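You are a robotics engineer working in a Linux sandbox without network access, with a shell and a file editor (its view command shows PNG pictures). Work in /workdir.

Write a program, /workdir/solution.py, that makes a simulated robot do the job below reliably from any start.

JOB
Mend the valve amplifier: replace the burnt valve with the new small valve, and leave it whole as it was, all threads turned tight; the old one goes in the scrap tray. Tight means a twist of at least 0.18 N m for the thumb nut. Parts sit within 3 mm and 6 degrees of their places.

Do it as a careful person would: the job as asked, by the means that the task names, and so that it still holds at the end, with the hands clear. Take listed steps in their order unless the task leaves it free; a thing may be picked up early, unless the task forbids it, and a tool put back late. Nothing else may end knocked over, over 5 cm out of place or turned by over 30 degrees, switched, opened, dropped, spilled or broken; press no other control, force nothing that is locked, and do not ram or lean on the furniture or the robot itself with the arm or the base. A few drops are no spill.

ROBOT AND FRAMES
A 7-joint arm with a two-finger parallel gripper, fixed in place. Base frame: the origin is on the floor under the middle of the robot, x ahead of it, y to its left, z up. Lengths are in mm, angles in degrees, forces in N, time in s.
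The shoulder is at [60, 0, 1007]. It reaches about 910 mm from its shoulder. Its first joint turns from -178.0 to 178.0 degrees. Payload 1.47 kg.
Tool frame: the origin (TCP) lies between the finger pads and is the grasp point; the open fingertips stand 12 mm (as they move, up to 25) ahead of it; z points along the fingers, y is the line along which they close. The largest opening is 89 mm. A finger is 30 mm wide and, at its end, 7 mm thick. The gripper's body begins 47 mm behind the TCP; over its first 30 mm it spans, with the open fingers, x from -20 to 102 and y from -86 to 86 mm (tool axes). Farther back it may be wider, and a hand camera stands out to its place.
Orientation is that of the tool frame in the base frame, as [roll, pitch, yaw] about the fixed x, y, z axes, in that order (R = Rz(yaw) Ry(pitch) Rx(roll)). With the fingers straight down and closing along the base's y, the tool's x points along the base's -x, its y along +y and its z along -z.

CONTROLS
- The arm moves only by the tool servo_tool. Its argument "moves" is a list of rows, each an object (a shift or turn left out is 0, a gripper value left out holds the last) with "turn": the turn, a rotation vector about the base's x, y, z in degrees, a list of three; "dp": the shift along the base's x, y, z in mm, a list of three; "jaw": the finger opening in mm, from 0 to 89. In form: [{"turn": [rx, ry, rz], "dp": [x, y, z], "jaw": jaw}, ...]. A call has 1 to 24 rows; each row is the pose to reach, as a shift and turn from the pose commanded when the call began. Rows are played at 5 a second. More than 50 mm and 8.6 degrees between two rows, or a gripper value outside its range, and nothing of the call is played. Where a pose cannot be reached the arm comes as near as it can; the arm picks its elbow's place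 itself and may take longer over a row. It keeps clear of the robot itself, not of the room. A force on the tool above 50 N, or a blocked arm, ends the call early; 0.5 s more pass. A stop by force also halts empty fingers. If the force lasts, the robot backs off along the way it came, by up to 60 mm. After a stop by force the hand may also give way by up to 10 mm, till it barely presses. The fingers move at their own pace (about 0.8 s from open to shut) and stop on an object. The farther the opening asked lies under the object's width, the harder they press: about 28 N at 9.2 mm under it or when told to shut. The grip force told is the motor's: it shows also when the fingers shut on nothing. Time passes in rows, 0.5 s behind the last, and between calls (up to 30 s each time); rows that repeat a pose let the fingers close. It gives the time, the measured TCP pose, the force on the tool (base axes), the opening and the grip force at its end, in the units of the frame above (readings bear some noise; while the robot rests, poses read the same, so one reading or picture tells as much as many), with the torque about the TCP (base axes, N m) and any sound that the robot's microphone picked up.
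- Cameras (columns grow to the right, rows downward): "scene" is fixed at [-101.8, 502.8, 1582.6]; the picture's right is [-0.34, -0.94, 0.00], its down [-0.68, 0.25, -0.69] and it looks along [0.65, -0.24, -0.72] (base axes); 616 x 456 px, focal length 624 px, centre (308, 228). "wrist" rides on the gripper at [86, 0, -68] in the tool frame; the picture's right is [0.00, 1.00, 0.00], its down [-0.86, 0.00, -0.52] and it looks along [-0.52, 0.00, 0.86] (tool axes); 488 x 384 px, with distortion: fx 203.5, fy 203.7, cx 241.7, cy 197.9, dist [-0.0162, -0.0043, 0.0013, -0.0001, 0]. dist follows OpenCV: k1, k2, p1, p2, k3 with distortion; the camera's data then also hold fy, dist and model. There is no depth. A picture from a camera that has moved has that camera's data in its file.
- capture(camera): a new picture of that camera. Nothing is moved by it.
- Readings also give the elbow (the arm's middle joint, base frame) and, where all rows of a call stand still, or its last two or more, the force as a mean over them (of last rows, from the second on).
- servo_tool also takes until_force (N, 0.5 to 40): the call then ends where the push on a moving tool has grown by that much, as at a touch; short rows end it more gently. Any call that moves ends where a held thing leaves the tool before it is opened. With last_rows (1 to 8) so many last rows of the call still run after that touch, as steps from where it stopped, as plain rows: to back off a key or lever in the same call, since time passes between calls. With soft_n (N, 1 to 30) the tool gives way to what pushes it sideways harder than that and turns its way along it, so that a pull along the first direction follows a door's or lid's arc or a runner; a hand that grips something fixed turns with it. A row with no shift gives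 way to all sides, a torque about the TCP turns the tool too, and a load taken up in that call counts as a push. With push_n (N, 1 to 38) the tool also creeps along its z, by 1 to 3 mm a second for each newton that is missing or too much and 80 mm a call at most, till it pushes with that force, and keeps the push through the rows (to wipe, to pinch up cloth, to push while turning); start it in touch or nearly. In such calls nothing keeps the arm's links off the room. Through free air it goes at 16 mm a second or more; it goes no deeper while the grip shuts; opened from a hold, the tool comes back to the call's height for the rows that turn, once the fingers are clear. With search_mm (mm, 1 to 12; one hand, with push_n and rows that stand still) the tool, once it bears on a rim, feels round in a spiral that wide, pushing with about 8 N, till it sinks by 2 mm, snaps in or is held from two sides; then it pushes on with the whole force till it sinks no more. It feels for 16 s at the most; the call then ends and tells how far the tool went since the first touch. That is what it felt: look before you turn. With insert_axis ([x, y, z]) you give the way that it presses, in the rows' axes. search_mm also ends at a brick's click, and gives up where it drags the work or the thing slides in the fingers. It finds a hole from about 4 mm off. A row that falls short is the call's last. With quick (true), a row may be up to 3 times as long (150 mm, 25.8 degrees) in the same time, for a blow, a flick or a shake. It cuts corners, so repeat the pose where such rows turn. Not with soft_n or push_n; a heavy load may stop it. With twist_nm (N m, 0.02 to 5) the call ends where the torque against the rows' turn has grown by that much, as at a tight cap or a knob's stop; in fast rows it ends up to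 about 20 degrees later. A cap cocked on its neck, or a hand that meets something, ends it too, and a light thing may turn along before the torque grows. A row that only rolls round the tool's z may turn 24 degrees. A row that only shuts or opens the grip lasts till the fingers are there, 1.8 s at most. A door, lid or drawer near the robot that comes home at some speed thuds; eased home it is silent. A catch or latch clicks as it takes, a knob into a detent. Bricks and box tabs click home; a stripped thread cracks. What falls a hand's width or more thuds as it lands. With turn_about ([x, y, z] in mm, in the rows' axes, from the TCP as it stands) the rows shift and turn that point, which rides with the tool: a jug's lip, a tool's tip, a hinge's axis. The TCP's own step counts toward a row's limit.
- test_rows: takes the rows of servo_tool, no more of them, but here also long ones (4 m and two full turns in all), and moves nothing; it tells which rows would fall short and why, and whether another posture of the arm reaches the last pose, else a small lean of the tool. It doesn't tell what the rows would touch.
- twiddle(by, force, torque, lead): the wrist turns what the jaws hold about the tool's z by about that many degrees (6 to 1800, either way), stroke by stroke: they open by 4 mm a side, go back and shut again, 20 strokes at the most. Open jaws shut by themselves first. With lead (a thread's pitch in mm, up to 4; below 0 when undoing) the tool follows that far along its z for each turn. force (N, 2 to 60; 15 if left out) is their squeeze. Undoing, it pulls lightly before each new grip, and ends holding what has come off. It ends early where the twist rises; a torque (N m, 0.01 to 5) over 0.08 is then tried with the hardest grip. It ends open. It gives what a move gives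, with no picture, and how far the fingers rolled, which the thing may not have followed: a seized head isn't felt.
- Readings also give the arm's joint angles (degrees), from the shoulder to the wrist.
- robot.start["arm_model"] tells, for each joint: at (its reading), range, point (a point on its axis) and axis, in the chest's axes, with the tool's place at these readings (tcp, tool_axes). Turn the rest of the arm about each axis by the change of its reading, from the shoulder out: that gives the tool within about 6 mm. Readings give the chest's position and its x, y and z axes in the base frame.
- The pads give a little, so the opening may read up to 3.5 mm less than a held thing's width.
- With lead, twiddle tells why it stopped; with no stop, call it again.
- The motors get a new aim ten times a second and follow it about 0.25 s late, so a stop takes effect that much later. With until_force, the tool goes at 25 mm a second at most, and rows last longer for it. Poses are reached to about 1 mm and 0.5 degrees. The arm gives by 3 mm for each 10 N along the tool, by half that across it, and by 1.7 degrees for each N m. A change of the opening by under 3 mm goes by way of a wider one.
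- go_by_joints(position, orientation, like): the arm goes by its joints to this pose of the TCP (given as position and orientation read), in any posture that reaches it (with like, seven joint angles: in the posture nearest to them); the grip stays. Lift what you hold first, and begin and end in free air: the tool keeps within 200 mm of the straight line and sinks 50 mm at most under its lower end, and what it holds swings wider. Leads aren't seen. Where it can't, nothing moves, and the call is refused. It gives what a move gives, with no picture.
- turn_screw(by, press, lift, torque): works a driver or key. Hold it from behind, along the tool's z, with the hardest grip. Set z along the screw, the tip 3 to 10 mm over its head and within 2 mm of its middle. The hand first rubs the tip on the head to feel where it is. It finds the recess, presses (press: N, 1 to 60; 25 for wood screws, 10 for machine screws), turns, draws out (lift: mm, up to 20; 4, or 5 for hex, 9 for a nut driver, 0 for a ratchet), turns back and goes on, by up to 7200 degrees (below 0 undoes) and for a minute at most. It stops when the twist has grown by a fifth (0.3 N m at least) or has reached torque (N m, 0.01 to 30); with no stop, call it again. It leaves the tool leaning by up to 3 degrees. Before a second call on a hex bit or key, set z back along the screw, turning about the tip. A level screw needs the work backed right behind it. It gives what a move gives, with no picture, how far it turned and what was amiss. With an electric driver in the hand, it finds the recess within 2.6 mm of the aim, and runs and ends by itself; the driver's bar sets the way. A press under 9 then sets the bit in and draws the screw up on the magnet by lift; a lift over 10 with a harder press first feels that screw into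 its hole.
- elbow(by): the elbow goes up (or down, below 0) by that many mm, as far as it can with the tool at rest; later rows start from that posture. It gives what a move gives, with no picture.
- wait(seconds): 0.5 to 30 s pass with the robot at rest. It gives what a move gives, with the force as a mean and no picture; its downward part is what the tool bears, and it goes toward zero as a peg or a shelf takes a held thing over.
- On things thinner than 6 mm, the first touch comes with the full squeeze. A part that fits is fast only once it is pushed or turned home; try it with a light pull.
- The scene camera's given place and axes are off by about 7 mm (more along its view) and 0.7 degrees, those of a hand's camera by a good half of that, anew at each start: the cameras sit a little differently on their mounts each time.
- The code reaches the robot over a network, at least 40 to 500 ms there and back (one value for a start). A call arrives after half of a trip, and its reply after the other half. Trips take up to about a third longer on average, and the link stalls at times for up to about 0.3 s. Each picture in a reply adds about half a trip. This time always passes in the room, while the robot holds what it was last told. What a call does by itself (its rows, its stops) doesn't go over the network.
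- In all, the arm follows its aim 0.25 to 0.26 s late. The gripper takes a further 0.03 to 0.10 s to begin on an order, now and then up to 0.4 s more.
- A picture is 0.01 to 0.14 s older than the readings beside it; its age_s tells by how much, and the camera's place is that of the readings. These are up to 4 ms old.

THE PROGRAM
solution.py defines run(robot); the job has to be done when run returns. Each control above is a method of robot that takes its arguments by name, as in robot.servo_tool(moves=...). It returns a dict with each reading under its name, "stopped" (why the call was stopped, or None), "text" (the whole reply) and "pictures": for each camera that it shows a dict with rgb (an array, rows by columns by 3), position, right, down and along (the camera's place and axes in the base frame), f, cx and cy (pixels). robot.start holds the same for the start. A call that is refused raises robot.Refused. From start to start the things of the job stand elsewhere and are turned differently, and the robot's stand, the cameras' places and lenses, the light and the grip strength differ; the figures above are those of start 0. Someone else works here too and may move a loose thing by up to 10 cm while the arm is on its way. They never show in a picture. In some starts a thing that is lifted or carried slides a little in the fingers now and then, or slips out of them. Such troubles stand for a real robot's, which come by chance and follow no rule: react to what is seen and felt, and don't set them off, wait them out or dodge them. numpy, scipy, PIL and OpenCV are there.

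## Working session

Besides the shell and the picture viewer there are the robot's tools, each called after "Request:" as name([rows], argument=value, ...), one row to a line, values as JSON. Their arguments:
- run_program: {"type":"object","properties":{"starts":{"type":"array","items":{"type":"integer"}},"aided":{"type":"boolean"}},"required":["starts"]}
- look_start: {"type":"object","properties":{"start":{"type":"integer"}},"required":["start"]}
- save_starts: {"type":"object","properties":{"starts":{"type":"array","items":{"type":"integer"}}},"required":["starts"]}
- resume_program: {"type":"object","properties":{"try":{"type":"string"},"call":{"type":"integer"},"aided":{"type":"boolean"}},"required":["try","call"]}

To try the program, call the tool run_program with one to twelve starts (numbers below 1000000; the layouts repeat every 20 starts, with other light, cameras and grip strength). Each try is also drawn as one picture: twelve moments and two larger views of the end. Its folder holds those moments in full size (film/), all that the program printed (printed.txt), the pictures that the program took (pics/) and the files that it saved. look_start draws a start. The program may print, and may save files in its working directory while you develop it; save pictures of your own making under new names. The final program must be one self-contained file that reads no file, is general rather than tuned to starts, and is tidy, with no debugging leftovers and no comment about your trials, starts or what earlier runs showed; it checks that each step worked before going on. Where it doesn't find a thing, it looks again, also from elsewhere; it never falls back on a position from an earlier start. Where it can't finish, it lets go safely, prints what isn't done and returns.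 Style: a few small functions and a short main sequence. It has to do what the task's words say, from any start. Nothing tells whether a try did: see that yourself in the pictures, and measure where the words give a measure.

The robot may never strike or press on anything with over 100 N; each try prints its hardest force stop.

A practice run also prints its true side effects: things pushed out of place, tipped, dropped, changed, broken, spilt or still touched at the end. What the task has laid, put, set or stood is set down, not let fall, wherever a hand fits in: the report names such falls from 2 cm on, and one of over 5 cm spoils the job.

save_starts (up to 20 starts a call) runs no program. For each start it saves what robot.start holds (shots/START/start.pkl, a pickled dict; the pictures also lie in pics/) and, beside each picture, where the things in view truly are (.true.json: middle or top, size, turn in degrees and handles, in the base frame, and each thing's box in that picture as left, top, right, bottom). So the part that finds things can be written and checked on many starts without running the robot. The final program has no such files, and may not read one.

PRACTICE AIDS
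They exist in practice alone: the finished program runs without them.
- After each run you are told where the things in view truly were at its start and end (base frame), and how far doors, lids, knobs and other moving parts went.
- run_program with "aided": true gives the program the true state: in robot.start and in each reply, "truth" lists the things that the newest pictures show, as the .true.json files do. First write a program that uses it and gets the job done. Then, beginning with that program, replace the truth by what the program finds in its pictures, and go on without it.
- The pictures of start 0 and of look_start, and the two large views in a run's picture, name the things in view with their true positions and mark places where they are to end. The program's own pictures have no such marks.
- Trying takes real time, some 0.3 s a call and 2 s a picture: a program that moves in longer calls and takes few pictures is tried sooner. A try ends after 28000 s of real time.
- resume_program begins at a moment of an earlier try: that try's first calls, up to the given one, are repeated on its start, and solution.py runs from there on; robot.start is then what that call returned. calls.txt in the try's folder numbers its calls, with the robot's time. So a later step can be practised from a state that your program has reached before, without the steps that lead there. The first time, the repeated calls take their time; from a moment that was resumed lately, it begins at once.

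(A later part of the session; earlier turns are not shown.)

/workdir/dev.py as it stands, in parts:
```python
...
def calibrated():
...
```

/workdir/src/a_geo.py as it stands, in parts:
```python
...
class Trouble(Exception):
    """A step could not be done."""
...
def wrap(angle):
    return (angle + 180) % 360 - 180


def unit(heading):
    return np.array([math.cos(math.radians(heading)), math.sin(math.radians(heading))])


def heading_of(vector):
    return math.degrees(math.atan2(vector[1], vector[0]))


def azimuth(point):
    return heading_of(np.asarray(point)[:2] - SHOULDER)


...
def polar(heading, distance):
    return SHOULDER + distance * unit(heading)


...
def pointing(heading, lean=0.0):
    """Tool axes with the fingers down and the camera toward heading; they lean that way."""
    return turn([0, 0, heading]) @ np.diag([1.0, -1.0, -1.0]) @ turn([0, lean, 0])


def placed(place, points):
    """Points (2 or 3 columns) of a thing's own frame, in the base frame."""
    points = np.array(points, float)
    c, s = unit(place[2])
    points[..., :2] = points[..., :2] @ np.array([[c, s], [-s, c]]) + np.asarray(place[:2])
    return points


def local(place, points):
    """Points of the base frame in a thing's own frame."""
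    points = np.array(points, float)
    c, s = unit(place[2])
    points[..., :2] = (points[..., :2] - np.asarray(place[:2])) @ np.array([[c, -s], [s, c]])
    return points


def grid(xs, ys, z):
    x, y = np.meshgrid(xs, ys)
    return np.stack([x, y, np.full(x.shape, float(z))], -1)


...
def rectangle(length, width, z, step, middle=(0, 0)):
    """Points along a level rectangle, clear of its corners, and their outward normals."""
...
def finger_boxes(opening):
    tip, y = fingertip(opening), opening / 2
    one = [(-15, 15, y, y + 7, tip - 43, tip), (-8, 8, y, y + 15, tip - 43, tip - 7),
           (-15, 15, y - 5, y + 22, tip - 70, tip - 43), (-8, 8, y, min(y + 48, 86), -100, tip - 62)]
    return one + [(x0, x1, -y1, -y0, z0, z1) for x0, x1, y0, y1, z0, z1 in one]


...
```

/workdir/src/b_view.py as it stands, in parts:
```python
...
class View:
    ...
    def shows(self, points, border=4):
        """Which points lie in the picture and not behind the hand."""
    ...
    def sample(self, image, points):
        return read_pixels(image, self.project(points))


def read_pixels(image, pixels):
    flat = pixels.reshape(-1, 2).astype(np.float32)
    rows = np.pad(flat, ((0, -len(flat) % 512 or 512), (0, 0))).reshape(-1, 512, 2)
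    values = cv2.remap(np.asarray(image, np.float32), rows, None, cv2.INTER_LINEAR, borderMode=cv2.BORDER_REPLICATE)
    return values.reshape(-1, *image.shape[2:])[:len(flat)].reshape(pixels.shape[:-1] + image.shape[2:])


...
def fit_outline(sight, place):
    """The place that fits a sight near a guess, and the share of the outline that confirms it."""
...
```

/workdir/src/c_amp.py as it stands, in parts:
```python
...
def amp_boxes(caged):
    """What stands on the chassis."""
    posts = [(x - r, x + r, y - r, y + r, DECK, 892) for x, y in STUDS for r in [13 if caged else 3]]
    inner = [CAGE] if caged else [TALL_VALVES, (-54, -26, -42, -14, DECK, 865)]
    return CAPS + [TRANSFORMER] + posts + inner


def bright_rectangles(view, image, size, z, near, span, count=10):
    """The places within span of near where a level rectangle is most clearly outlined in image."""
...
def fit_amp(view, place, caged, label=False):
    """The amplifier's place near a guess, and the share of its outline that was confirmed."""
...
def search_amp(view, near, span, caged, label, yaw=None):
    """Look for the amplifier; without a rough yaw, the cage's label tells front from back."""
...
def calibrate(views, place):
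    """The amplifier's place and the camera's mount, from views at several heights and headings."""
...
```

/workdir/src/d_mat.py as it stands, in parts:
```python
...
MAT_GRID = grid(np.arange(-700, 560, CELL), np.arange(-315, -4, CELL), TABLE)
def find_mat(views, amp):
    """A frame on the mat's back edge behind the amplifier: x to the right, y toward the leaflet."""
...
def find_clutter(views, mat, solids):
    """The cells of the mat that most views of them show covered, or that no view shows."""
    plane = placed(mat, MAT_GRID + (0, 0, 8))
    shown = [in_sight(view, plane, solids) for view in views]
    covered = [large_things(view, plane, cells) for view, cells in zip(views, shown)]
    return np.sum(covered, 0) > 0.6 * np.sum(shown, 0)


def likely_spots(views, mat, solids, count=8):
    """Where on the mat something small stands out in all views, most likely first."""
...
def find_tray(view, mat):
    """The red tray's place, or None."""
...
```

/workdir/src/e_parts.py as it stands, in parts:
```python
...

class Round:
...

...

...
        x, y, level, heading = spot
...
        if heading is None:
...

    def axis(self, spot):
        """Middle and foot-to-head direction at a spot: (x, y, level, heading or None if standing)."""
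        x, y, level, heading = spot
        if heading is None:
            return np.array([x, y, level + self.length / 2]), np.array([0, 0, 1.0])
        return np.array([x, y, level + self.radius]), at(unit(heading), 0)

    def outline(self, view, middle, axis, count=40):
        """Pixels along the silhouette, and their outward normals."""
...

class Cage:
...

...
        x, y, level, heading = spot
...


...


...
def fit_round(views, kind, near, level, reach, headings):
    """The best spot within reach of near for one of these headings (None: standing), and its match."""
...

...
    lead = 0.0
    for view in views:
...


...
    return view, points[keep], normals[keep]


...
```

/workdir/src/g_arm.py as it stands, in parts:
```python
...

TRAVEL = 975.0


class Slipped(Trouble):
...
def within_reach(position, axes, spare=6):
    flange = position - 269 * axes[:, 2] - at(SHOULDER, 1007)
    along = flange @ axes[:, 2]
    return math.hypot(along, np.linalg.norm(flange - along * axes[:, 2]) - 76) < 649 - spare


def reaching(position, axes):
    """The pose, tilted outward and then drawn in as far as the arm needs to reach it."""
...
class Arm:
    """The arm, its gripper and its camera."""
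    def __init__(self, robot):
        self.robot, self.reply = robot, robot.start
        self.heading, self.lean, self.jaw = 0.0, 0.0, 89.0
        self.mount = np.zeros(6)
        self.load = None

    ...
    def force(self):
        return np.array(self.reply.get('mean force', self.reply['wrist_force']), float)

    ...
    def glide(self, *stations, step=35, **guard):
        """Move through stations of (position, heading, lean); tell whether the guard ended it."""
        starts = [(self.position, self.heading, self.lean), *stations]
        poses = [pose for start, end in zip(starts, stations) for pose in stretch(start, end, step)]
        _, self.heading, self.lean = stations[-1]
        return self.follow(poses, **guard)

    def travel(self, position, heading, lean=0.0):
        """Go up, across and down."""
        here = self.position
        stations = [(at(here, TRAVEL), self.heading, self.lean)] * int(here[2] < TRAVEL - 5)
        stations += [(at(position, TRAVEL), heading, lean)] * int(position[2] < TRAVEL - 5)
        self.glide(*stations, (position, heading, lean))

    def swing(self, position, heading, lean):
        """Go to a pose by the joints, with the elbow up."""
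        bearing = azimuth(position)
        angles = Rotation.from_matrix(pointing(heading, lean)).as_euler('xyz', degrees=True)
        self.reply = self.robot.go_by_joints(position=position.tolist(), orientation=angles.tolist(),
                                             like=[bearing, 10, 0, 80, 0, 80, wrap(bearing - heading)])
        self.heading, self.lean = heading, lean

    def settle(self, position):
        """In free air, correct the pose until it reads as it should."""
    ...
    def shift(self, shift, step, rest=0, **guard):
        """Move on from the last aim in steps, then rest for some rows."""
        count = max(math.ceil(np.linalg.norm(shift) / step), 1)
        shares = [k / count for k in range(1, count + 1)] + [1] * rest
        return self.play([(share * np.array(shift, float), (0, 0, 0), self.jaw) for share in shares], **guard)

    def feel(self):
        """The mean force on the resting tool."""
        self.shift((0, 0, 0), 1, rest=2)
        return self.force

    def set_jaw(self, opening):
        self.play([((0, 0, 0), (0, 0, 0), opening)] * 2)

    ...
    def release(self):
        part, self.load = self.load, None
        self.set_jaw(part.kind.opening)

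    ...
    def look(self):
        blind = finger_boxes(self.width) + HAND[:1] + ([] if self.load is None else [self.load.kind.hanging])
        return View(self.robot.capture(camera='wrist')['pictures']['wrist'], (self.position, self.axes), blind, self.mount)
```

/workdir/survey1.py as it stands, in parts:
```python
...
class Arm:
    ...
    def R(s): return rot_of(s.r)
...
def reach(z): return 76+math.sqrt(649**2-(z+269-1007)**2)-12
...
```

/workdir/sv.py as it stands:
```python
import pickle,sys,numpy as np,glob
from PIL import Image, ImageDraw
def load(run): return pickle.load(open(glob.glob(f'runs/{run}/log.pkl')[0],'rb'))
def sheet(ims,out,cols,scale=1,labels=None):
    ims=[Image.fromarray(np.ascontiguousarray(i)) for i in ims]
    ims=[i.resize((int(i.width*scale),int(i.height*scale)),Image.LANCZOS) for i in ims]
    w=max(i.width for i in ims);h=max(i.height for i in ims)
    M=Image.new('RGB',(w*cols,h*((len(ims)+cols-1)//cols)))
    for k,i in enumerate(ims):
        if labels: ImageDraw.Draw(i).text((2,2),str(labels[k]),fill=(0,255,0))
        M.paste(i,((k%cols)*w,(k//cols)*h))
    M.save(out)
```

```bash
cd /workdir; ls src; python3 - <<'E'
s=open('src/e_parts.py').read()
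i=s.index('class Round'); j=s.index('    def axis(self')
s=s[:i]+'''class Round:
    """A kind of round part: (height, radius) up its outline, its length, grip height and jaw opening."""

    def __init__(self, profile, length, grip, opening):
        self.profile, self.length, self.grip, self.opening = np.array(profile, float), length, grip, opening
        self.radius = r = self.profile[:, 1].max()
        self.width, self.spine = 2 * r, [0]
        self.hanging = (-r, r, -r, r, grip - length, grip)

    def solid(self, spot):
        x, y, level, heading = spot
        r, half = self.radius, self.length / 2
        if heading is None:
            return (x, y, 0), [(-r, r, -r, r, level, level + self.length)]
        return (x, y, heading), [(-half, half, -r, r, level, level + 2 * r)]

'''+s[j:]
s=s.replace("""VALVE = Round('valve', [(7, 9), (9, 10.5), (43, 10.5), (47, 9), (50, 5.5), (51, 2)], 54, 57)
CAN = Round('can', [(0, 14), (65, 14)], 65, 66)
NUT = Round('nut', [(0, 12.7), (16, 12.7)], 16, 27)
""","""class Cage:
    width, radius, opening, grip, spine = 50.0, 36.0, 72.0, 70.0, [-65, -32, 0, 32, 65]
    hanging = (-90, 90, -25, 25, -7, 70)

    def solid(self, spot):
        x, y, level, heading = spot
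        return (x, y, heading), [(-90, 90, -25, 25, level, level + 76)]


VALVE = Round([(7, 9), (9, 10.5), (43, 10.5), (47, 9), (50, 5.5), (51, 2)], 54, 57, 42)
CAN = Round([(0, 14), (65, 14)], 65, 66, 48)
NUT = Round([(0, 12.7), (16, 12.7)], 16, 27, 42)
""")
s+='''

def dome_first(views, spot):
    """The spot of a lying valve, headed toward the bright mirror cap of its dome."""
    middle, axis = VALVE.axis(spot)
    lead = 0.0
    for view in views:
        side = np.cross(view.eye - middle, axis)
        across = np.arange(-6, 6.1, 0.5)[:, None, None] * side / np.linalg.norm(side)
        for sign in (1, -1):
            zone = middle + (2 + sign * np.arange(13, 20, 0.5))[:, None] * axis + across
            lead += sign * np.median(np.log(view.sample(view.grey, zone) + 10))
    return spot if lead > 0 else (*(middle + 4 * axis)[:2], spot[2], spot[3] + 180)


def label_sight(view, place, level):
    points, normals = rectangle(*LABEL, level + 77, 2)
    keep = view.shows(placed(place, points), 8)
    return view, points[keep], normals[keep]


def fit_cage(view, near, span):
    """The spot of the cage on the table, found by its label, and the share of the label's edge confirmed."""
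    warm = np.log(view.rgb[..., :2].mean(2) + 8)
    guesses = bright_rectangles(view, warm, LABEL, TABLE + 77, near, span, 6)
    fits = [fit_outline(label_sight(view, place, TABLE), place) for place in guesses]
    place, quality = max(fits, key=lambda fit: fit[1])
    return (place[0], place[1], TABLE, near[3] + wrap(2 * (place[2] - near[3])) / 2), quality
'''
open('src/e_parts.py','w').write(s)
E
cat > src/f_room.py <<'E'


# ---------------------------------------------------------------- room for the hand

def skin(boxes, step=9):
    """Points spread over the faces of boxes."""
    points = []
    for box in boxes:
        lines = [np.linspace(a, b, math.ceil((b - a) / step) + 1) for a, b in zip(box[0::2], box[1::2])]
        block = np.stack(np.meshgrid(*lines), -1).reshape(-1, 3)
        points.append(block[((block == box[0::2]) | (block == box[1::2])).any(1)])
    return np.vstack(points)


BODY = np.vstack([skin(HAND[:1] + FITTINGS), skin(HAND[1:], 18)])


class Room:
    """What the hand has to keep clear of: solids, low clutter on the mat and the leaning leaflet."""

    def __init__(self, mat, clutter, solids):
        self.mat, self.solids = mat, solids
        self.spacing = CELL * (ndimage.distance_transform_edt(~clutter) - ndimage.distance_transform_edt(clutter))

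    def gap(self, points):
        """Each point's distance from the nearest obstacle."""
        on_mat = local(self.mat, points)
        height = points[..., 2] - TABLE
        gap = 0.47 * height - 0.88 * (on_mat[..., 1] + 8)
        aside = read_pixels(self.spacing, (on_mat[..., :2] - MAT_GRID[0, 0, :2]) / CELL)
        gap = np.minimum(gap, np.where(height > 29, np.hypot(np.maximum(aside, 0), height - 29), aside))
        for place, boxes in self.solids:
            own = local(place, points)
            for box in boxes:
                out = np.maximum(box[0::2] - own, own - box[1::2])
                gap = np.minimum(gap, np.linalg.norm(np.maximum(out, 0), axis=-1) + np.minimum(out.max(-1), 0))
        return gap

    def clearance(self, pose, opening):
        """The open hand's least distance from anything at a pose of (position, heading, lean)."""
        position, axes = pose[0], pointing(*pose[1:])
        if not within_reach(position, axes):
            return -math.inf
        body, fingers = position + BODY @ axes.T, position + skin(finger_boxes(opening)) @ axes.T
        return min(self.gap(body).min(), self.gap(fingers).min(), body[:, 2].min() - TABLE)

    def parking(self, kind, near):
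        """Free points of the mat with a heading for the hand, the best first."""
        points = grid(np.arange(-480, 301, 15), np.arange(-290, -30, 15), TABLE + 10).reshape(-1, 3)
        points = np.array([point for point in placed(self.mat, points) if 350 < radius(point) < 640])
        bearings = np.array([azimuth(point) for point in points])
        options = []
        for roll in range(-90, 91, 15):
            along = np.array([at(unit(bearing + roll), 0) for bearing in bearings])
            spine = points[:, None] + along[:, None] * np.array(kind.spine)[:, None]
            inside = local(self.mat, spine)[..., 1].min(1) + 322 - kind.radius
            score = np.minimum(np.minimum(self.gap(spine).min(1) - kind.radius, 2.5 * inside), 70)
            score -= 0.06 * np.linalg.norm(points[:, :2] - near[:2], axis=1) + 0.03 * abs(roll)
            options += [(s, point[:2], bearing + roll) for s, point, bearing in zip(score, points, bearings)]
        return [option[1:] for option in sorted(options, key=lambda option: -option[0])]


def grasps(kind, spot):
    """Ways to hold a part at a spot: (cost, pose, lean at which it would stand)."""
    x, y, level, heading = spot
    if isinstance(kind, Cage):
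        return [(0, (np.array([x, y, level + kind.grip]), heading + flip, 0), 0) for flip in (0, 180)]
    middle, axis = kind.axis(spot)
    ways = []
    if heading is None:
        for roll, lean in itertools.product(range(-120, 121, 15), (0, 15, 30, 45)):
            height = max(kind.grip - lean / 3, finger_drop(lean) + 2)
            ways.append((abs(roll) / 60 + lean + 20 * (lean > 0), (at(spot, level + height), azimuth(spot) + roll, lean), lean))
        return ways
    for sign, lean in itertools.product((1, -1), (50, 30, 15, 0, -15, -40)):
        corner = math.copysign(15, -lean) * math.cos(math.radians(lean)) + 25 * math.sin(math.radians(lean))
        forward = -sign * axis
        position = at(middle + 5 * axis - corner * (lean != 0) * forward, level + finger_drop(lean) + 2)
        standing = lean - 90 * sign
        ways.append((abs(lean) / 10 + 40 * (abs(standing) > 50), (position, heading_of(forward), lean), standing))
    return ways


def finger_drop(lean):
    """How far the fingers reach below the TCP."""
    return 25 * math.cos(math.radians(lean)) + 15 * abs(math.sin(math.radians(lean)))


def choose_grasp(room, kind, spot):
    """The roomiest of the cheap ways to hold a part: its pose and the lean at which the part would stand."""
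    options = []
    for cost, pose, standing in grasps(kind, spot):
        if abs(wrap(pose[1] - azimuth(pose[0]))) <= 130:
            gap = room.clearance(pose, kind.opening)
            options.append((min(gap, 20) - 15 * max(8 - gap, 0) - cost, gap, pose, standing))
    _, gap, pose, standing = max(options, key=lambda option: option[0])
    if gap < -2:
        raise Trouble('there is no room for the fingers')
    return pose, standing
E
```

```text
a_geo.py
b_view.py
c_amp.py
d_mat.py
e_parts.py
g_arm.py
```

```bash
cd /workdir; python3 - <<'E'
s=open('src/e_parts.py').read()
s=s.replace("""    width, radius, opening, grip, spine = 50.0, 36.0, 72.0, 70.0, [-65, -32, 0, 32, 65]
    hanging = (-90, 90, -25, 25, -7, 70)
""","""    width, radius, length, opening, grip, spine = 50.0, 36.0, 76.0, 72.0, 70.0, [-65, -32, 0, 32, 65]
    hanging = (-90, 90, -25, 25, -7, 70)

    def axis(self, spot):
        return at(spot, spot[2] + self.length / 2), np.array([0, 0, 1.0])
""")
open('src/e_parts.py','w').write(s)
E
cat > src/h_bench.py <<'E'


# ---------------------------------------------------------------- looking over the bench

class Part:
    """A part, with its home on the amplifier (x, y, level) and what is known of where it is."""

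    def __init__(self, name, kind, home, fitted=True):
        self.name, self.kind, self.home, self.fitted = name, kind, home, fitted
        self.spot = self.left_at = None
        self.held_upright()

    def held_upright(self):
        self.middle = np.array([0, 0, self.kind.grip - self.kind.length / 2])
        self.axis, self.standing = np.array([0, 0, -1.0]), 0


class Bench:
    """The arm, and what it has seen of the amplifier, the tray, the mat and the loose parts."""

    def __init__(self, robot):
        self.arm = Arm(robot)
        self.amp = self.mat = self.clutter = self.tray = None
        self.nuts = [Part('thumb nut', NUT, (*stud, CAGE_TOP)) for stud in STUDS]
        self.cage = Part('cage', Cage(), (*CAGE_MIDDLE, DECK))
        self.can = Part('shield can', CAN, (*SOCKET, DECK))
        self.old = Part('burnt valve', VALVE, (*SOCKET, DECK + 5))
        self.new = Part('new valve', VALVE, (*SOCKET, DECK + 5), fitted=False)

    def solids(self, but=None):
        parts = [*self.nuts, self.cage, self.can, self.old, self.new]
        loose = [part.kind.solid(part.spot) for part in parts if part.spot is not None and part is not but]
        return [(self.amp, [CHASSIS] + amp_boxes(self.cage.fitted))] + loose

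    def room(self, but=None):
        return Room(self.mat, self.clutter, self.solids(but))


def overview(bench, bearing):
    """A picture of the whole bench from high up."""
    pose = at(polar(bearing, 480), 1140), bearing, 20
    if bench.arm.heading is None:
        bench.arm.swing(*pose)
    else:
        bench.arm.travel(*pose)
    return bench.arm.look()


def find_amp(bench, bearing):
    """Scan round from a bearing until the amplifier is seen; give the picture that shows it."""
    caged, yaw = bench.cage.fitted, None if bench.amp is None else bench.amp[2]
    for offset in (0, 30, -30, 60, -60, 100, -100, 140, -140):
        if abs(bearing + offset) < 170:
            view = overview(bench, bearing + offset)
            place, quality = search_amp(view, polar(bearing + offset, 520), 300, caged, caged, yaw)
            if quality > 0.65:
                bench.amp = place
                return view
    raise Trouble('the amplifier is not to be seen')


def survey(bench):
    """Find the amplifier, calibrate the hand's camera on it and map the mat."""
    arm, scene = bench.arm, bench.arm.robot.start['pictures']['scene']
    eye, along = np.array(scene['position']), np.array(scene['along'])
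    views = [find_amp(bench, azimuth(eye + along * (DECK - eye[2]) / along[2]))]
    bearing, middle = azimuth(bench.amp), placed(bench.amp, CAGE_MIDDLE)
    if abs(wrap(bearing - arm.heading)) > 8:
        views = [find_amp(bench, bearing)]
    for height, roll in ((1060, 0), (TRAVEL, -80), (TRAVEL, 0), (TRAVEL, 80)):
        arm.travel(at(middle, height), bearing + roll)
        views.append(arm.look())
    bench.amp, arm.mount = calibrate(views, bench.amp)
    bench.mat = find_mat(views, bench.amp)
    return views[0]


def sweep(bench, but=None):
    """Pictures all along the mat; they renew the map of its clutter."""
    views = []
    for x in (200, 20, -160, -340):
        point = placed(bench.mat, (x, -90))
        bench.arm.travel(at(point, 1000), azimuth(point), 12)
        views.append(bench.arm.look())
    bench.clutter = find_clutter(views, bench.mat, bench.solids(but))
    return views


def check_amp(bench, heading):
    """Measure the amplifier's place anew from above it."""
    for _ in range(3):
        bench.arm.travel(at(placed(bench.amp, CAGE_MIDDLE), TRAVEL), heading)
        place, quality = fit_amp(bench.arm.look(), bench.amp, bench.cage.fitted)
        if quality > 0.75:
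            bench.amp = place
            return
        find_amp(bench, azimuth(bench.amp))
    raise Trouble('the amplifier is not seen well enough')


def close_views(bench, part, near):
    """Pictures of a point of the mat from close above, from two sides."""
    room, bearing = bench.room(part), azimuth(near)
    position = at(near, 925)
    for rolls in ((0, -70), (0, 70), (50, 110), (-50, -110), (-100, 100)):
        poses = [reaching(position, pointing(bearing + roll)) for roll in rolls]
        if all(room.gap(p + BODY @ axes.T).min() > 15 for p, axes in poses):
            break
    views = []
    for roll in rolls:
        (bench.arm.glide if views else lambda pose: bench.arm.travel(*pose))((position, bearing + roll, 0))
        views.append(bench.arm.look())
    return views


def inspect(bench, part, near):
    """Look closely for a round part near a point; tell whether it is there."""
    for _ in range(2):
        views = close_views(bench, part, near)
        spot, match = fit_round(views, part.kind, near, TABLE, 24, [None, *range(0, 360, 15)])
        note('inspect', part.name, near, spot, match)
        if match < 0.4:
            return False
        moved, near = np.linalg.norm(spot[:2] - np.asarray(near[:2])), spot
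        if moved < 15:
            break
    part.spot = dome_first(views, spot) if part.kind is VALVE and spot[3] is not None else spot
    return True


def still_there(bench, part):
    """Whether a part stands where the hand left it."""
    position, heading, _ = part.left_at
    bench.arm.travel(at(position, 945 if part is bench.cage else 925), heading)
    view = bench.arm.look()
    if part is bench.cage:
        spot, match = fit_cage(view, part.spot, 12)
    else:
        spot, match = fit_round([view], part.kind, part.spot, TABLE, 6, [None])
    note('still', part.name, part.spot, spot, match)
    return match > 0.35 and np.linalg.norm(np.subtract(spot[:2], part.spot[:2])) < 3


def search(bench, part):
    """Find a part that is not where it was last seen."""
    last, part.spot = part.spot, None
    for _ in range(2):
        if part is bench.cage:
            spot, quality = fit_cage(overview(bench, azimuth(last)), last, 150)
            bench.arm.travel(at(spot, TRAVEL), min(spot[3], spot[3] + 180, key=lambda h: abs(wrap(h - azimuth(spot)))))
            spot, quality = fit_cage(bench.arm.look(), spot, 30)
            if quality > 0.7:
                part.spot = spot
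                return
        elif any(inspect(bench, part, near) for near in likely_spots(sweep(bench), bench.mat, bench.solids(), 5)):
            return
    raise Trouble(f'the {part.name} is not to be found')


def locate(bench, part):
    """Make sure of where a loose part is."""
    if part.left_at is not None and still_there(bench, part):
        return
    part.left_at = None
    if part is bench.cage or part.spot is None or not inspect(bench, part, part.spot):
        search(bench, part)
E
cat > src/i_hands.py <<'E'


# ---------------------------------------------------------------- taking and setting down

def reach_down(arm, pose, opening):
    """Bring the open fingers down round a part."""
    arm.jaw = opening
    position, heading, lean = pose
    arm.glide((at(position, arm.position[2]), heading, lean))
    if arm.glide(pose, step=10, until_force=6):
        raise Trouble('the fingers met something on the way down')
    arm.settle(position)


def touch_down(arm, position, force):
    """Lower what is held toward position until it bears; tell how far above position it came to rest."""
    if not arm.glide((position + (0, 0, 12), arm.heading, arm.lean), step=10, until_force=4):
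        arm.settle(position + (0, 0, 10))
        if not arm.shift((0, 0, -30), 1.5, until_force=force):
            raise Trouble('nothing took the weight')
    return arm.position[2] - position[2]


def let_go(arm):
    """Ease off the push, open the fingers and rise clear."""
    arm.shift((0, 0, np.clip(0.4 * (arm.feel()[2] - 1), 0, 8)), 4)
    arm.release()
    arm.shift((0, 0, 36), 12)


def pick(bench, part):
    """Take a loose part off the table."""
    arm = bench.arm
    locate(bench, part)
    pose, standing = (part.left_at, 0) if part.left_at else choose_grasp(bench.room(part), part.kind, part.spot)
    note('grasp', part.name, part.spot, pose, standing)
    if pose[2]:
        arm.glide((at(pose[0], 940), *pose[1:]))
    reach_down(arm, pose, part.kind.opening)
    middle, axis = part.kind.axis(part.spot)
    part.middle, part.axis, part.standing = (middle - pose[0]) @ pointing(*pose[1:]), axis @ pointing(*pose[1:]), standing
    arm.grip(part)
    part.spot = part.left_at = None
    arm.shift((0, 0, 20), 7)


def choose_parking(bench, part):
    """A free spot for the held part, standing if this hold allows, and the hand's pose for it."""
    room, kind, stands = bench.room(), part.kind, abs(part.standing) <= 50
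    lean = part.standing if stands else bench.arm.lean
    for point, heading in room.parking(kind, bench.amp)[:1500]:
        axes = pointing(heading, lean)
        spot = (*point, TABLE, heading if part is bench.cage else None if stands else heading_of(axes @ part.axis))
        pose = kind.axis(spot)[0] - axes @ part.middle, heading, lean
        if within_reach(pose[0], axes, 25) and room.clearance(pose, kind.opening) > 10:
            if stands or abs(wrap(spot[3] + 180 - azimuth(spot))) < 70:
                return spot, pose
    raise Trouble(f'there is no room for the {part.name}')


def park(bench, part):
    """Set the held part down on the mat."""
    arm = bench.arm
    spot, (position, heading, lean) = choose_parking(bench, part)
    note('park', part.name, spot, position, heading, lean)
    arm.travel(position + (0, 0, 85), heading, lean)
    if touch_down(arm, position, 2.5) > 14:
        raise Trouble('something is in the way on the mat')
    part.spot, part.left_at = spot, (position, heading, 0) if lean == 0 == part.standing else None
    let_go(arm)


def stand_ready(bench, part):
    """Bring a loose part to where the upright hand can take it standing."""
    for _ in range(4):
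        if bench.arm.load is None:
            pick(bench, part)
        if part.standing == 0:
            return
        park(bench, part)
    raise Trouble(f'the {part.name} does not stay upright')


# ---------------------------------------------------------------- the steps of the job

def go_over(bench, part, height, roll=None):
    """Hover over a part's home, with the fingers across the amplifier or at a roll from the bearing."""
    def pose():
        point = placed(bench.amp, part.home[:2])
        along = min(bench.amp[2], bench.amp[2] + 180, key=lambda h: abs(wrap(h - azimuth(bench.amp))))
        return at(point, height), along if roll is None else azimuth(point) + roll, 0

    if bench.arm.load is not bench.cage:
        check_amp(bench, pose()[1])
    bench.arm.travel(*pose())
    return at(pose()[0], part.home[2] + part.kind.grip)


def holds_fast(arm, free):
    """Whether a light pull meets resistance."""
    arm.shift((0, 0, 3), 3, rest=3)
    note('pull', arm.force - free)
    return arm.force[2] - free[2] < -2


def unscrew(bench, nut):
    arm = bench.arm
    seat = go_over(bench, nut, 935, -STROKE / 2)
    free = arm.feel()
    reach_down(arm, (seat, arm.heading, 0), NUT.opening)
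    for _ in range(14):
        arm.grip(nut)
        arm.roll(STROKE, PITCH)
        if not holds_fast(arm, free):
            nut.fitted = False
            nut.held_upright()
            arm.shift((0, 0, 20), 5)
            return
        arm.shift((0, 0, -3), 3)
        arm.release()
        arm.roll(-STROKE)
    raise Trouble('the thumb nut does not come off')


def lift_off(bench, part):
    arm = bench.arm
    seat = go_over(bench, part, 935)
    reach_down(arm, (seat, arm.heading, 0), part.kind.opening)
    arm.grip(part)
    if arm.shift((0, 0, 18), 2, until_force=22) or arm.shift((0, 0, 70), 10, until_force=10):
        raise Trouble(f'the {part.name} does not come off')
    part.fitted = False
    part.held_upright()


def remove(bench, part):
    """Take a part off the amplifier and set it on the mat."""
    if part.fitted:
        (unscrew if part.kind is NUT else lift_off)(bench, part)
    if bench.arm.load is part:
        park(bench, part)


def look_for_tray(bench):
    for bearing in (azimuth(bench.amp) - 25, azimuth(bench.amp), azimuth(bench.amp) + 25):
        bench.tray = find_tray(overview(bench, bearing), bench.mat)
        if bench.tray is not None:
            return
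    raise Trouble('the scrap tray is not to be seen')


def scrap(bench, part):
    """Pull the burnt valve and set it in the tray."""
    arm = bench.arm
    if part.fitted:
        lift_off(bench, part)
    elif arm.load is None:
        pick(bench, part)
    for _ in range(3):
        if bench.tray is None:
            look_for_tray(bench)
        arm.travel(at(bench.tray, TRAVEL), azimuth(bench.tray))
        bench.tray = find_tray(arm.look(), bench.mat)
        if bench.tray is not None:
            break
    else:
        raise Trouble('the scrap tray is not seen well enough')
    position = at(bench.tray, TABLE + 4 + VALVE.grip)
    arm.travel(position + (0, 0, 50), azimuth(position))
    if touch_down(arm, position, 2.5) > 14:
        raise Trouble('the burnt valve does not reach the floor of the tray')
    let_go(arm)


def fit(bench, part, force):
    """Put a part in its place and press it home."""
    arm = bench.arm
    stand_ready(bench, part)
    seat = go_over(bench, part, TRAVEL if part is bench.cage else 950)
    high = touch_down(arm, seat, force)
    note('fit', part.name, high)
    if high > 2.5:
        raise Trouble(f'the {part.name} does not go home')
    part.fitted = True
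    let_go(arm)


def twist(arm):
    """The twist that the hand bears about the vertical, as a mean of several readings."""
    readings = []
    for _ in range(4):
        arm.shift((0, 0, 0), 1)
        readings.append(arm.reply['ft_torque'][2])
    return float(np.mean(readings))


def tighten(arm, nut):
    arm.release()
    arm.roll(wrap(azimuth(arm.position) + 60 - arm.heading))
    idle = twist(arm)
    arm.grip(nut)
    arm.set_jaw(0)
    for _ in range(14):
        arm.roll(-7)
        reached = twist(arm) - idle
        note('twist', reached)
        if reached > 0.23:
            return
    if reached < 0.19:
        raise Trouble('the thumb nut does not get tight')


def screw_on(bench, nut):
    arm = bench.arm
    stand_ready(bench, nut)
    seat = go_over(bench, nut, 935, STROKE / 2)
    free = arm.feel()
    high = touch_down(arm, seat + (0, 0, 6), 2.5)
    note('fit', nut.name, high)
    if high > 2.5:
        raise Trouble('the thumb nut does not go on its stud')
    turned = 0
    for stroke in range(14):
        stopped, angle = arm.roll(-STROKE, PITCH, twist_nm=0.12)
        turned -= angle
        note('stroke', stopped, turned, arm.position)
        if stroke == 0:
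            if not holds_fast(arm, free):
                raise Trouble('the thumb nut has not taken the thread')
            arm.shift((0, 0, -3), 3)
            nut.fitted = True
        if stopped and turned > 1700:
            break
        arm.release()
        arm.roll(-angle)
        arm.grip(nut)
    else:
        raise Trouble('the thumb nut does not run down')
    tighten(arm, nut)
    arm.release()
    arm.shift((0, 0, 36), 12)


def prepare(bench):
    """Look over the bench and have the new valve standing within reach."""
    bench.tray = find_tray(survey(bench), bench.mat) 
    search(bench, bench.new)
    for _ in range(3):
        if choose_grasp(bench.room(bench.new), VALVE, bench.new.spot)[1] == 0:
            return
        pick(bench, bench.new)
        park(bench, bench.new)


def attempt(bench, step, *arguments):
    """Do a step; after trouble, back off and try it again."""
    arm = bench.arm
    for tries_left in (2, 1, 0):
        try:
            return step(bench, *arguments)
        except Trouble as trouble:
            note('TROUBLE', trouble)
            print(f'Trouble: {trouble}.')
            if arm.load is not None and arm.load.fitted:
                arm.release()
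            arm.glide((at(arm.position, TRAVEL), arm.heading, arm.lean), step=20)
            if not tries_left:
                raise


def run(robot):
    bench = Bench(robot)
    try:
        attempt(bench, prepare)
        for part in (*bench.nuts, bench.cage, bench.can):
            attempt(bench, remove, part)
        attempt(bench, scrap, bench.old)
        attempt(bench, fit, bench.new, 13)
        attempt(bench, fit, bench.can, 9)
        attempt(bench, check_amp, azimuth(bench.amp))
        attempt(bench, fit, bench.cage, 3)
        for nut in bench.nuts:
            attempt(bench, screw_on, nut)
        check_amp(bench, azimuth(bench.amp))
        print('Done.')
    except Trouble as trouble:
        print(f'Not done: {trouble}.')
E
python3 - <<'E'
s=open('/workdir/src/g_arm.py').read()
s=s.replace("self.heading, self.lean, self.jaw = 0.0, 0.0, 89.0","self.heading, self.lean, self.jaw = None, 0.0, 89.0")
s=s.replace("TRAVEL = 975.0\n","TRAVEL = 975.0\nSTROKE, PITCH = 238.0, 1.0\n")
open('/workdir/src/g_arm.py','w').write(s)
E
cat > src/z_dev.py <<'E'


# ---- development only
import pickle, traceback, time
LOG, PICS = [], []
def fmt(x):
    if isinstance(x, (tuple, list, np.ndarray)): return '[' + ' '.join(fmt(y) for y in x) + ']'
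    if isinstance(x, (float, np.floating)): return ('%.2f' % x) if abs(x) < 10 else ('%.1f' % x)
    return str(x)
def note(*a): LOG.append('  # ' + ' '.join(fmt(x) for x in a))
class Proxy:
    def __init__(s, robot): s.r, s.start, s.Refused, s.n, s.last = robot, robot.start, robot.Refused, 0, robot.start
    def __getattr__(s, name):
        def call(**kw):
            r = getattr(s.r, name)(**kw); s.n += 1
            where = '>'.join(f.name for f in traceback.extract_stack()[:-1] if f.name not in ('run', '_run', 'attempt', 'play', 'follow', '<module>', '<genexpr>', '<lambda>') and 'solution' in f.filename)
            if name == 'capture':
                p = dict(r['pictures'][kw['camera']]); p['rgb'] = cv2.imencode('.png', np.asarray(p['rgb'], np.uint8))[1]
                PICS.append(dict(n=s.n, where=where, pic=p, truth=r.get('truth'), position=s.last['position'], orientation=s.last['orientation'], width=s.last['gripper_width'], mount=BENCH[0].arm.mount, amp=BENCH[0].amp, mat=BENCH[0].mat, load=BENCH[0].arm.load and BENCH[0].arm.load.name, caged=BENCH[0].cage.fitted))
                LOG.append(f'{s.n} {where} PIC {len(PICS) - 1} ' + ' '.join('%s%s' % (t['name'].split()[-1], fmt([int(v) for v in t.get('centre', t.get('top'))] + [int(t.get('yaw', 0)), t.get('tilt', 0)])) for t in r.get('truth') or []))
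            elif 'position' in r:
                s.last = r
                extra = [l for l in r['text'].split('\n') if not l.startswith(('t:', 'position', 'orientation', 'wrist_force', 'mean force', 'ft_torque', 'gripper_width', 'finger_force', 'joint angles', 'chest', 'elbow', 'joints allow', 'stops so far', 'truth'))]
                LOG.append(f"{s.n} {where} t{r['t']:.0f} {fmt(r['position'])} F{fmt(r.get('mean force', r['wrist_force']))} T{r['ft_torque'][2]} w{r['gripper_width']} J{fmt([int(j) for j in r['joint angles']])} " + ' | '.join(extra)[:260])
            return r
        return call
BENCH = []
_Bench = Bench
def Bench(robot):
    BENCH.append(_Bench(robot)); return BENCH[0]
_run = run
def run(robot):
    try:
        _run(Proxy(robot))
    except Exception:
        LOG.append(traceback.format_exc()); print(traceback.format_exc()[-400:])
    open('log.txt', 'w').write('\n'.join(LOG) + '\n'); pickle.dump(PICS, open('pics.pkl', 'wb'))
E
cat > mk.sh <<'E'
cd /workdir; cat src/[a-z]_*.py > solution.py; python3 -m pyflakes solution.py 2>/dev/null | head; python3 -c "import solution"; wc -l solution.py
E
bash mk.sh
cat > t10.py <<'E'
from dev import *
def note(*a): pass
ims=[];lab=[]
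class Rb: start={}
for s,V,T,p in calibrated():
    t=time.time()
    vs=[V[k] for k in ('over','left20','left40','right','high')]
    b=Bench(Rb); b.amp=p; b.mat=mat=find_mat([V[k] for k in ('over','high','hover-80','hover0','hover80')],p); b.clutter=find_clutter(vs,mat,b.solids())
    c=np.array(T['small valve']['centre'],float); tv=T['small valve']
    b.new.spot=(c[0],c[1],750,None if tv['tilt']<45 else tv['yaw']-90 if s%20==4 else tv['yaw']+90)
    out=[]
    for k in range(3):
        pose,st=choose_grasp(b.room(b.new),VALVE,b.new.spot)
        out.append('r%d roll%d lean%d st%d gap%d'%(radius(pose[0]),wrap(pose[1]-azimuth(pose[0])),pose[2],st,b.room(b.new).clearance(pose,42)))
        if st==0: break
        m,ax=VALVE.axis(b.new.spot); R=pointing(*pose[1:]); b.new.middle,b.new.axis,b.new.standing=(m-pose[0])@R,ax@R,st; b.arm.lean=pose[2]; b.new.spot=None
        b.new.spot,pp=choose_parking(b,b.new); out.append('-> r%d roll%d z%d'%(radius(pp[0]),wrap(pp[1]-azimuth(pp[0])),pp[0][2]))
    for part in (*b.nuts,b.cage,b.can):
        part.fitted=False; b.arm.lean=0
        part.spot,pp=choose_parking(b,part)
    im=np.clip(255*(V['over'].sample(V['over'].rgb,placed(mat,MAT_GRID))/255)**0.7,0,255).astype(np.uint8)
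    for place,boxes in b.solids():
        x0,x1,y0,y1=boxes[0][:4]
        q=(local(mat,placed(place,[(x0,y0),(x1,y0),(x1,y1),(x0,y1)]))-MAT_GRID[0,0,:2])/CELL
        cv2.polylines(im,[q.astype(np.int32)],True,(0,255,0))
    print(s,out,round(time.time()-t,1))
    ims.append(im[::-1].copy()); lab.append(s)
sheet(ims,'view/a.png',3,1,lab)
E
python3 t10.py
```

```text
1285 solution.py
0 ['r602 roll-30 lean0 st0 gap18'] 6.6
1 ['r660 roll0 lean30 st30 gap5', '-> r530 roll0 z797', 'r530 roll0 lean0 st0 gap38'] 6.8
2 ['r585 roll15 lean0 st0 gap22'] 6.8
3 ['r601 roll0 lean0 st0 gap34'] 6.8Traceback (most recent call last):
  File "/workdir/t10.py", line 17, in <module>
    b.new.spot,pp=choose_parking(b,b.new); out.append('-> r%d roll%d z%d'%(radius(pp[0]),wrap(pp[1]-azimuth(pp[0])),pp[0][2]))
                  ~~~~~~~~~~~~~~^^^^^^^^^
  File "/workdir/src/i_hands.py", line 58, in choose_parking
    raise Trouble(f'there is no room for the {part.name}')
dev.Trouble: there is no room for the new valve
```

```bash
cd /workdir; cat > t11.py <<'E'
from dev import *
for cost,pose,st in grasps(VALVE,(500,0,750,180)):
    m,ax=VALVE.axis((500,0,750,180)); R=pointing(*pose[1:]); mid=(m-pose[0])@R
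    R2=pointing(0,st); p2=np.array([500,0,777])-R2@mid
    print(np.round(pose[0],1),round(pose[1]),pose[2],st,'body',(pose[0]+BODY@R.T)[:,2].min().round(),np.round(R2@(ax@R),2),np.round(p2,1),'body',(p2+BODY@R2.T)[:,2].min().round(),(p2+skin(finger_boxes(21))@R2.T)[:,2].min().round(), within_reach(pose[0],R),within_reach(p2,R2,25),within_reach(p2,pointing(90,st),25))
E
python3 t11.py
```

```text
[485.5   0.  779.6] 0 50 -40 body 790.0 [0. 0. 1.] [519.1  -0.  791.5] body 770.0 763.0 True True True
[495.5   0.  781.2] 0 30 -60 body 811.0 [-0.  0.  1.] [520.7  -0.  781.5] body 718.0 756.0 True False True
[503.  -0. 780.] 0 15 -75 body 821.0 [0. 0. 1.] [519.5  -0.  774. ] body 683.0 753.0 True False True
[495.   0. 777.] 0 0 -90 body 826.0 [-0.  0.  1.] [516.5   0.  782. ] body 670.0 767.0 True False True
[487.   0. 780.] 0 -15 -105 body 815.0 [-0.  0.  1.] [519.5   0.  790. ] body 655.0 756.0 True False True
[499.6   0.  780.8] 0 -40 -130 body 759.0 [-0.  0.  1.] [520.3   0.  777.4] body 549.0 707.0 True False True
[504.5  -0.  779.6] 180 50 140 body 790.0 [0. 0. 1.] [480.9  -0.  772.5] body 513.0 691.0 True True True
[494.5   0.  781.2] 180 30 120 body 811.0 [0. 0. 1.] [479.3  -0.  782.5] body 593.0 726.0 True True True
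[487.   0. 780.] 180 15 105 body 821.0 [0. 0. 1.] [480.5  -0.  790. ] body 668.0 756.0 True True True
[495.   0. 777.] 180 0 90 body 826.0 [0. 0. 1.] [483.5   0.  782. ] body 725.0 767.0 True True True
[503.  -0. 780.] 180 -15 75 body 815.0 [-0.  0.  1.] [480.5   0.  774. ] body 741.0 753.0 True True True
[490.4   0.  780.8] 180 -40 50 body 759.0 [-0.  0.  1.] [479.7   0.  786.6] body 797.0 759.0 True True True
```

```bash
cd /workdir; sed -i 's/for roll in range(-90, 91, 15):/for roll in range(-120, 121, 15):/' src/f_room.py; sed -i 's/room.parking(kind, bench.amp)\[:1500\]/room.parking(kind, bench.amp)/' src/i_hands.py; python3 - <<'E'
s=open('/workdir/src/i_hands.py').read()
s=s.replace("""        if within_reach(pose[0], axes, 25) and room.clearance(pose, kind.opening) > 10:
            if stands or abs(wrap(spot[3] + 180 - azimuth(spot))) < 70:
                return spot, pose
""","""        handy = stands or abs(wrap(spot[3] + 180 - azimuth(spot))) < 70
        if handy and within_reach(pose[0], axes, 25) and room.clearance(pose, kind.opening) > 10:
            return spot, pose
""")
open('/workdir/src/i_hands.py','w').write(s)
s=open('/workdir/src/f_room.py').read()
s=s.replace("for option in sorted(options, key=lambda option: -option[0])]","for option in sorted(options, key=lambda option: -option[0]) if option[0] > -15]")
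open('/workdir/src/f_room.py','w').write(s)
E
python3 t10.py
```

```text
0 ['r602 roll-30 lean0 st0 gap18'] 6.9
1 ['r660 roll0 lean30 st30 gap5', '-> r530 roll0 z797', 'r530 roll0 lean0 st0 gap38'] 6.7
2 ['r585 roll15 lean0 st0 gap22'] 6.9
3 ['r601 roll0 lean0 st0 gap34'] 6.7
4 ['r653 roll-47 lean30 st120 gap7', '-> r379 roll-119 z781', 'r375 roll61 lean50 st-40 gap39', '-> r391 roll57 z791', 'r382 roll45 lean0 st0 gap34'] 7.2
5 ['r693 roll120 lean0 st0 gap6'] 7.2
6 ['r664 roll-10 lean50 st140 gap0', '-> r476 roll-120 z779', 'r471 roll60 lean0 st-90 gap38', '-> r593 roll0 z777', 'r593 roll0 lean0 st-90 gap24', '-> r593 roll0 z777'] 7.0
7 ['r622 roll-75 lean0 st0 gap20'] 7.0
8 ['r648 roll120 lean0 st0 gap8'] 7.0Traceback (most recent call last):
  File "/workdir/t10.py", line 13, in <module>
    pose,st=choose_grasp(b.room(b.new),VALVE,b.new.spot)
            ~~~~~~~~~~~~^^^^^^^^^^^^^^^^^^^^^^^^^^^^^^^^
  File "/workdir/src/f_room.py", line 98, in choose_grasp
    raise Trouble('there is no room for the fingers')
dev.Trouble: there is no room for the fingers
```

```bash
cd /workdir; python3 - <<'E'
s=open('/workdir/src/f_room.py').read()
i=s.index('def grasps'); 
s=s[:i]+'''def finger_drop(lean):
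    """How far the fingers reach below the TCP."""
    return 25 * math.cos(math.radians(lean)) + 15 * abs(math.sin(math.radians(lean)))


def grasps(kind, spot):
    """Ways to hold a part at a spot: (cost, pose, the lean at which the part would stand)."""
    x, y, level, heading = spot
    if isinstance(kind, Cage):
        yield from ((0, (at(spot, level + kind.grip), heading + flip, 0), 0) for flip in (0, 180))
    elif heading is None:
        for roll, lean in itertools.product(range(-120, 121, 15), (0, 15, 30, 45)):
            height = max(kind.grip - lean / 3, finger_drop(lean) + 2)
            yield abs(roll) / 30 + lean + 30 * (lean > 0), (at(spot, level + height), azimuth(spot) + roll, lean), lean
    else:
        middle, axis = kind.axis(spot)
        for sign, lean, along, lift in itertools.product((1, -1), (50, 30, 0, -25), (5, -6), (2, 5)):
            corner = 25 * math.sin(math.radians(lean)) - 15 * np.sign(lean) * math.cos(math.radians(lean))
            position = at(middle + (along + sign * corner) * axis, level + finger_drop(lean) + lift)
            standing = lean - 90 * sign if along > 0 else 90
            cost = abs(lean) / 5 + 60 * (abs(standing) > 50) + 3 * lift - along / 2
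            yield cost, (position, heading_of(-sign * axis), lean), standing


def choose_grasp(room, kind, spot):
    """The best way to hold a part: the pose, the opening and the lean at which the part would stand."""
    best = (-math.inf, None)
    for (cost, pose, standing), opening in itertools.product(grasps(kind, spot), (kind.opening, kind.width + 8)):
        cost += (kind.opening - opening) / 2
        if 20 - cost > best[0] and abs(wrap(pose[1] - azimuth(pose[0]))) <= 130:
            gap = room.clearance(pose, opening)
            score = min(gap, 20) - 15 * max(6 - gap, 0) - cost
            if gap > -6 and score > best[0]:
                best = (score, (pose, opening, standing))
    if best[1] is None:
        raise Trouble('there is no room for the fingers')
    return best[1]
'''
open('/workdir/src/f_room.py','w').write(s)
s=open('/workdir/src/d_mat.py').read()
s=s.replace("return np.sum(covered, 0) > 0.6 * np.sum(shown, 0)","return (np.sum(covered, 0) > 0.6 * np.sum(shown, 0)) & (MAT_GRID[..., 1] < -22)")
s=s.replace("show covered, or that no view shows.","show covered, short of its back edge.")
open('/workdir/src/d_mat.py','w').write(s)
s=open('/workdir/src/i_hands.py').read()
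s=s.replace("""        handy = stands or abs(wrap(spot[3] + 180 - azimuth(spot))) < 70
        if handy and within_reach(pose[0], axes, 25) and room.clearance(pose, kind.opening) > 10:
            return spot, pose
""","""        handy = stands or abs(wrap(spot[3] + 180 - azimuth(spot))) < 70
        if handy and within_reach(pose[0], axes, 25) and room.clearance(pose, kind.opening) > 10:
            if stands or abs(choose_grasp(room, kind, spot)[2]) <= 50:
                return spot, pose
""")
s=s.replace("""    pose, standing = (part.left_at, 0) if part.left_at else choose_grasp(bench.room(part), part.kind, part.spot)
    note('grasp', part.name, part.spot, pose, standing)""","""    if part.left_at:
        pose, opening, standing = part.left_at, part.kind.opening, 0
    else:
        pose, opening, standing = choose_grasp(bench.room(part), part.kind, part.spot)
    note('grasp', part.name, part.spot, pose, opening, standing)""")
s=s.replace("    reach_down(arm, pose, part.kind.opening)\n    middle","    reach_down(arm, pose, opening)\n    middle")
s=s.replace("VALVE, bench.new.spot)[1] == 0","VALVE, bench.new.spot)[2] == 0")
open('/workdir/src/i_hands.py','w').write(s)
s=open('/workdir/t10.py').read()
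s=s.replace("pose,st=","pose,op,st=").replace("clearance(pose,42)","clearance(pose,op)").replace("out.append('r%d roll","out.append(f'op{op:.0f} z{pose[0][2]:.0f} '+'r%d roll")
open('/workdir/t10.py','w').write(s)
E
python3 t10.py
```

```text
0 ['op42 z807 r602 roll-30 lean0 st0 gap18'] 7.7
1 ['op29 z807 r660 roll60 lean0 st0 gap3'] 7.4
2 ['op42 z807 r585 roll15 lean0 st0 gap22'] 7.5
3 ['op42 z807 r601 roll0 lean0 st0 gap34'] 7.7
4 ['op42 z781 r653 roll-47 lean30 st120 gap7', '-> r379 roll-119 z781', 'op42 z780 r375 roll61 lean50 st-40 gap39', '-> r391 roll57 z791', 'op42 z807 r382 roll45 lean0 st0 gap34'] 8.0
5 ['op42 z807 r693 roll120 lean0 st0 gap6'] 7.2
6 ['op42 z783 r653 roll-10 lean50 st90 gap4', '-> r418 roll-121 z782', 'op42 z780 r403 roll61 lean50 st-40 gap14', '-> r512 roll-14 z791', 'op42 z807 r493 roll0 lean0 st0 gap37'] 7.2
7 ['op42 z807 r622 roll-75 lean0 st0 gap20'] 6.8
8 ['op42 z807 r648 roll120 lean0 st0 gap8'] 6.9
9 ['op29 z780 r619 roll-26 lean0 st90 gap-1', '-> r407 roll-119 z780', 'op42 z780 r402 roll61 lean50 st-40 gap23', '-> r419 roll57 z791', 'op42 z807 r409 roll45 lean0 st0 gap34'] 7.1
10 ['op42 z807 r678 roll0 lean0 st0 gap29'] 7.0
11 ['op29 z807 r647 roll120 lean0 st0 gap2'] 7.1
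12 ['op42 z797 r806 roll-15 lean30 st30 gap1', '-> r538 roll0 z797', 'op42 z807 r538 roll-30 lean0 st0 gap30'] 6.9
13 ['op42 z802 r763 roll0 lean15 st15 gap38', '-> r543 roll0 z802', 'op42 z807 r543 roll15 lean0 st0 gap23'] 6.9
14 ['op42 z807 r597 roll-30 lean0 st0 gap19'] 7.0
15 ['op42 z807 r642 roll-15 lean0 st0 gap21'] 7.1
16 ['op42 z807 r691 roll0 lean0 st0 gap30'] 7.1
17 ['op42 z807 r598 roll0 lean0 st0 gap25'] 6.9
18 ['op29 z807 r655 roll120 lean0 st0 gap-5'] 7.0
19 ['op42 z807 r603 roll0 lean0 st0 gap64'] 6.9
24 ['op42 z781 r645 roll-48 lean30 st90 gap11', '-> r384 roll-120 z781', 'op42 z780 r374 roll61 lean50 st-40 gap39', '-> r391 roll57 z791', 'op42 z807 r382 roll45 lean0 st0 gap33'] 7.2
26 ['op42 z783 r653 roll-10 lean50 st90 gap6', '-> r417 roll-121 z782', 'op42 z780 r402 roll61 lean50 st-40 gap13', '-> r511 roll-14 z791', 'op42 z807 r492 roll0 lean0 st0 gap37'] 7.0
```

```bash
cd /workdir; cat > t11.py <<'E'
from dev import *
for s,V,T,p in calibrated():
    L=T['amplifier leaflet']; c=np.array(T['small valve']['centre'],float)
    mat=find_mat([V[k] for k in ('over','high','hover-80','hover0','hover80')],p)
    lf=(L['centre'][0],L['centre'][1],L['yaw'])
    if s==0: print(L)
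    print(s,'valve in mat',np.round(local(mat,c)[:2]),'in leaflet',np.round(local(lf,c)[:2]),'leaflet in mat',np.round(local(mat,L['centre'])[:2]),round(wrap(L['yaw']-mat[2])),L['size'])
E
python3 t11.py
```

```text
{'name': 'amplifier leaflet', 'centre': [625.0, 611.0, 883.0], 'size': [420.0, 193.0, 265.0], 'yaw': -40.0, 'tilt': 0, 'foot_top_z': [750.0, 1015.0]}
0 valve in mat [-185. -147.] in leaflet [-141. -237.] leaflet in mat [-66. 101.] 5 [420.0, 193.0, 265.0]
1 valve in mat [-14. -21.] in leaflet [  22. -141.] leaflet in mat [-35. 119.] 0 [420.0, 193.0, 265.0]
2 valve in mat [-270. -139.] in leaflet [-241. -265.] leaflet in mat [-11. 108.] -4 [420.0, 193.0, 265.0]
3 valve in mat [-173. -149.] in leaflet [-165. -242.] leaflet in mat [-11.  95.] 1 [420.0, 193.0, 265.0]
4 valve in mat [-193.  -46.] in leaflet [-158. -156.] leaflet in mat [-38. 113.] 1 [420.0, 193.0, 265.0]
5 valve in mat [-319.  -25.] in leaflet [-251. -144.] leaflet in mat [-68. 119.] 0 [420.0, 193.0, 265.0]
6 valve in mat [-205.  -20.] in leaflet [-145. -125.] leaflet in mat [-54.  98.] -3 [420.0, 193.0, 265.0]
7 valve in mat [-156. -119.] in leaflet [-190. -232.] leaflet in mat [ 43. 106.] -2 [420.0, 193.0, 265.0]
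8 valve in mat [-208.  -27.] in leaflet [-218. -148.] leaflet in mat [ 13. 117.] -1 [420.0, 193.0, 265.0]
9 valve in mat [-137.  -85.] in leaflet [ -49. -186.] leaflet in mat [-81. 100.] -2 [420.0, 193.0, 265.0]
10 valve in mat [ 77. -91.] in leaflet [  23. -199.] leaflet in mat [ 65. 110.] -3 [420.0, 193.0, 265.0]
11 valve in mat [  6. -19.] in leaflet [-126. -139.] leaflet in mat [132. 120.] 0 [420.0, 193.0, 265.0]
12 valve in mat [-229.  -19.] in leaflet [-182. -140.] leaflet in mat [-46. 121.] 0 [420.0, 193.0, 265.0]
13 valve in mat [-290.  -72.] in leaflet [-323. -187.] leaflet in mat [ 33. 116.] 0 [420.0, 193.0, 265.0]
14 valve in mat [-157. -201.] in leaflet [-113. -312.] leaflet in mat [-38. 109.] -1 [420.0, 193.0, 265.0]
15 valve in mat [-225. -127.] in leaflet [-150. -219.] leaflet in mat [-76.  93.] 0 [420.0, 193.0, 265.0]
16 valve in mat [-261.  -82.] in leaflet [-271. -174.] leaflet in mat [ 6. 98.] 1 [420.0, 193.0, 265.0]
17 valve in mat [-226.  -91.] in leaflet [-164. -193.] leaflet in mat [-58.  98.] -1 [420.0, 193.0, 265.0]
18 valve in mat [-81. -10.] in leaflet [ -18. -131.] leaflet in mat [-62. 121.] 0 [420.0, 193.0, 265.0]
19 valve in mat [-230. -150.] in leaflet [-149. -272.] leaflet in mat [-80. 122.] 0 [420.0, 193.0, 265.0]
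24 valve in mat [-193.  -43.] in leaflet [-158. -156.] leaflet in mat [-35. 114.] 0 [420.0, 193.0, 265.0]
26 valve in mat [-206.  -19.] in leaflet [-145. -125.] leaflet in mat [-55.  99.] -3 [420.0, 193.0, 265.0]
```

```bash
cd /workdir; python3 - <<'E'
s=open('/workdir/src/f_room.py').read()
s=s.replace("""    def __init__(self, mat, clutter, solids):
        self.mat, self.solids = mat, solids
""","""    def __init__(self, mat, clutter, solids, foot):
        self.mat, self.solids, self.foot = mat, solids, foot
""").replace("(on_mat[..., 1] + 8)","(on_mat[..., 1] - self.foot)")
open('/workdir/src/f_room.py','w').write(s)
s=open('/workdir/src/h_bench.py').read()
s=s.replace("""        return Room(self.mat, self.clutter, self.solids(but))
""","""        \"\"\"The obstacles but for one part; the leaflet's foot can only lie behind that part.\"\"\"
        behind = -8 if but is None or but.spot is None else local(self.mat, but.spot[:2])[1] + 25
        return Room(self.mat, self.clutter, self.solids(but), max(behind, -8))
""")
open('/workdir/src/h_bench.py','w').write(s)
E
bash mk.sh
```

```text
1291 solution.py
```

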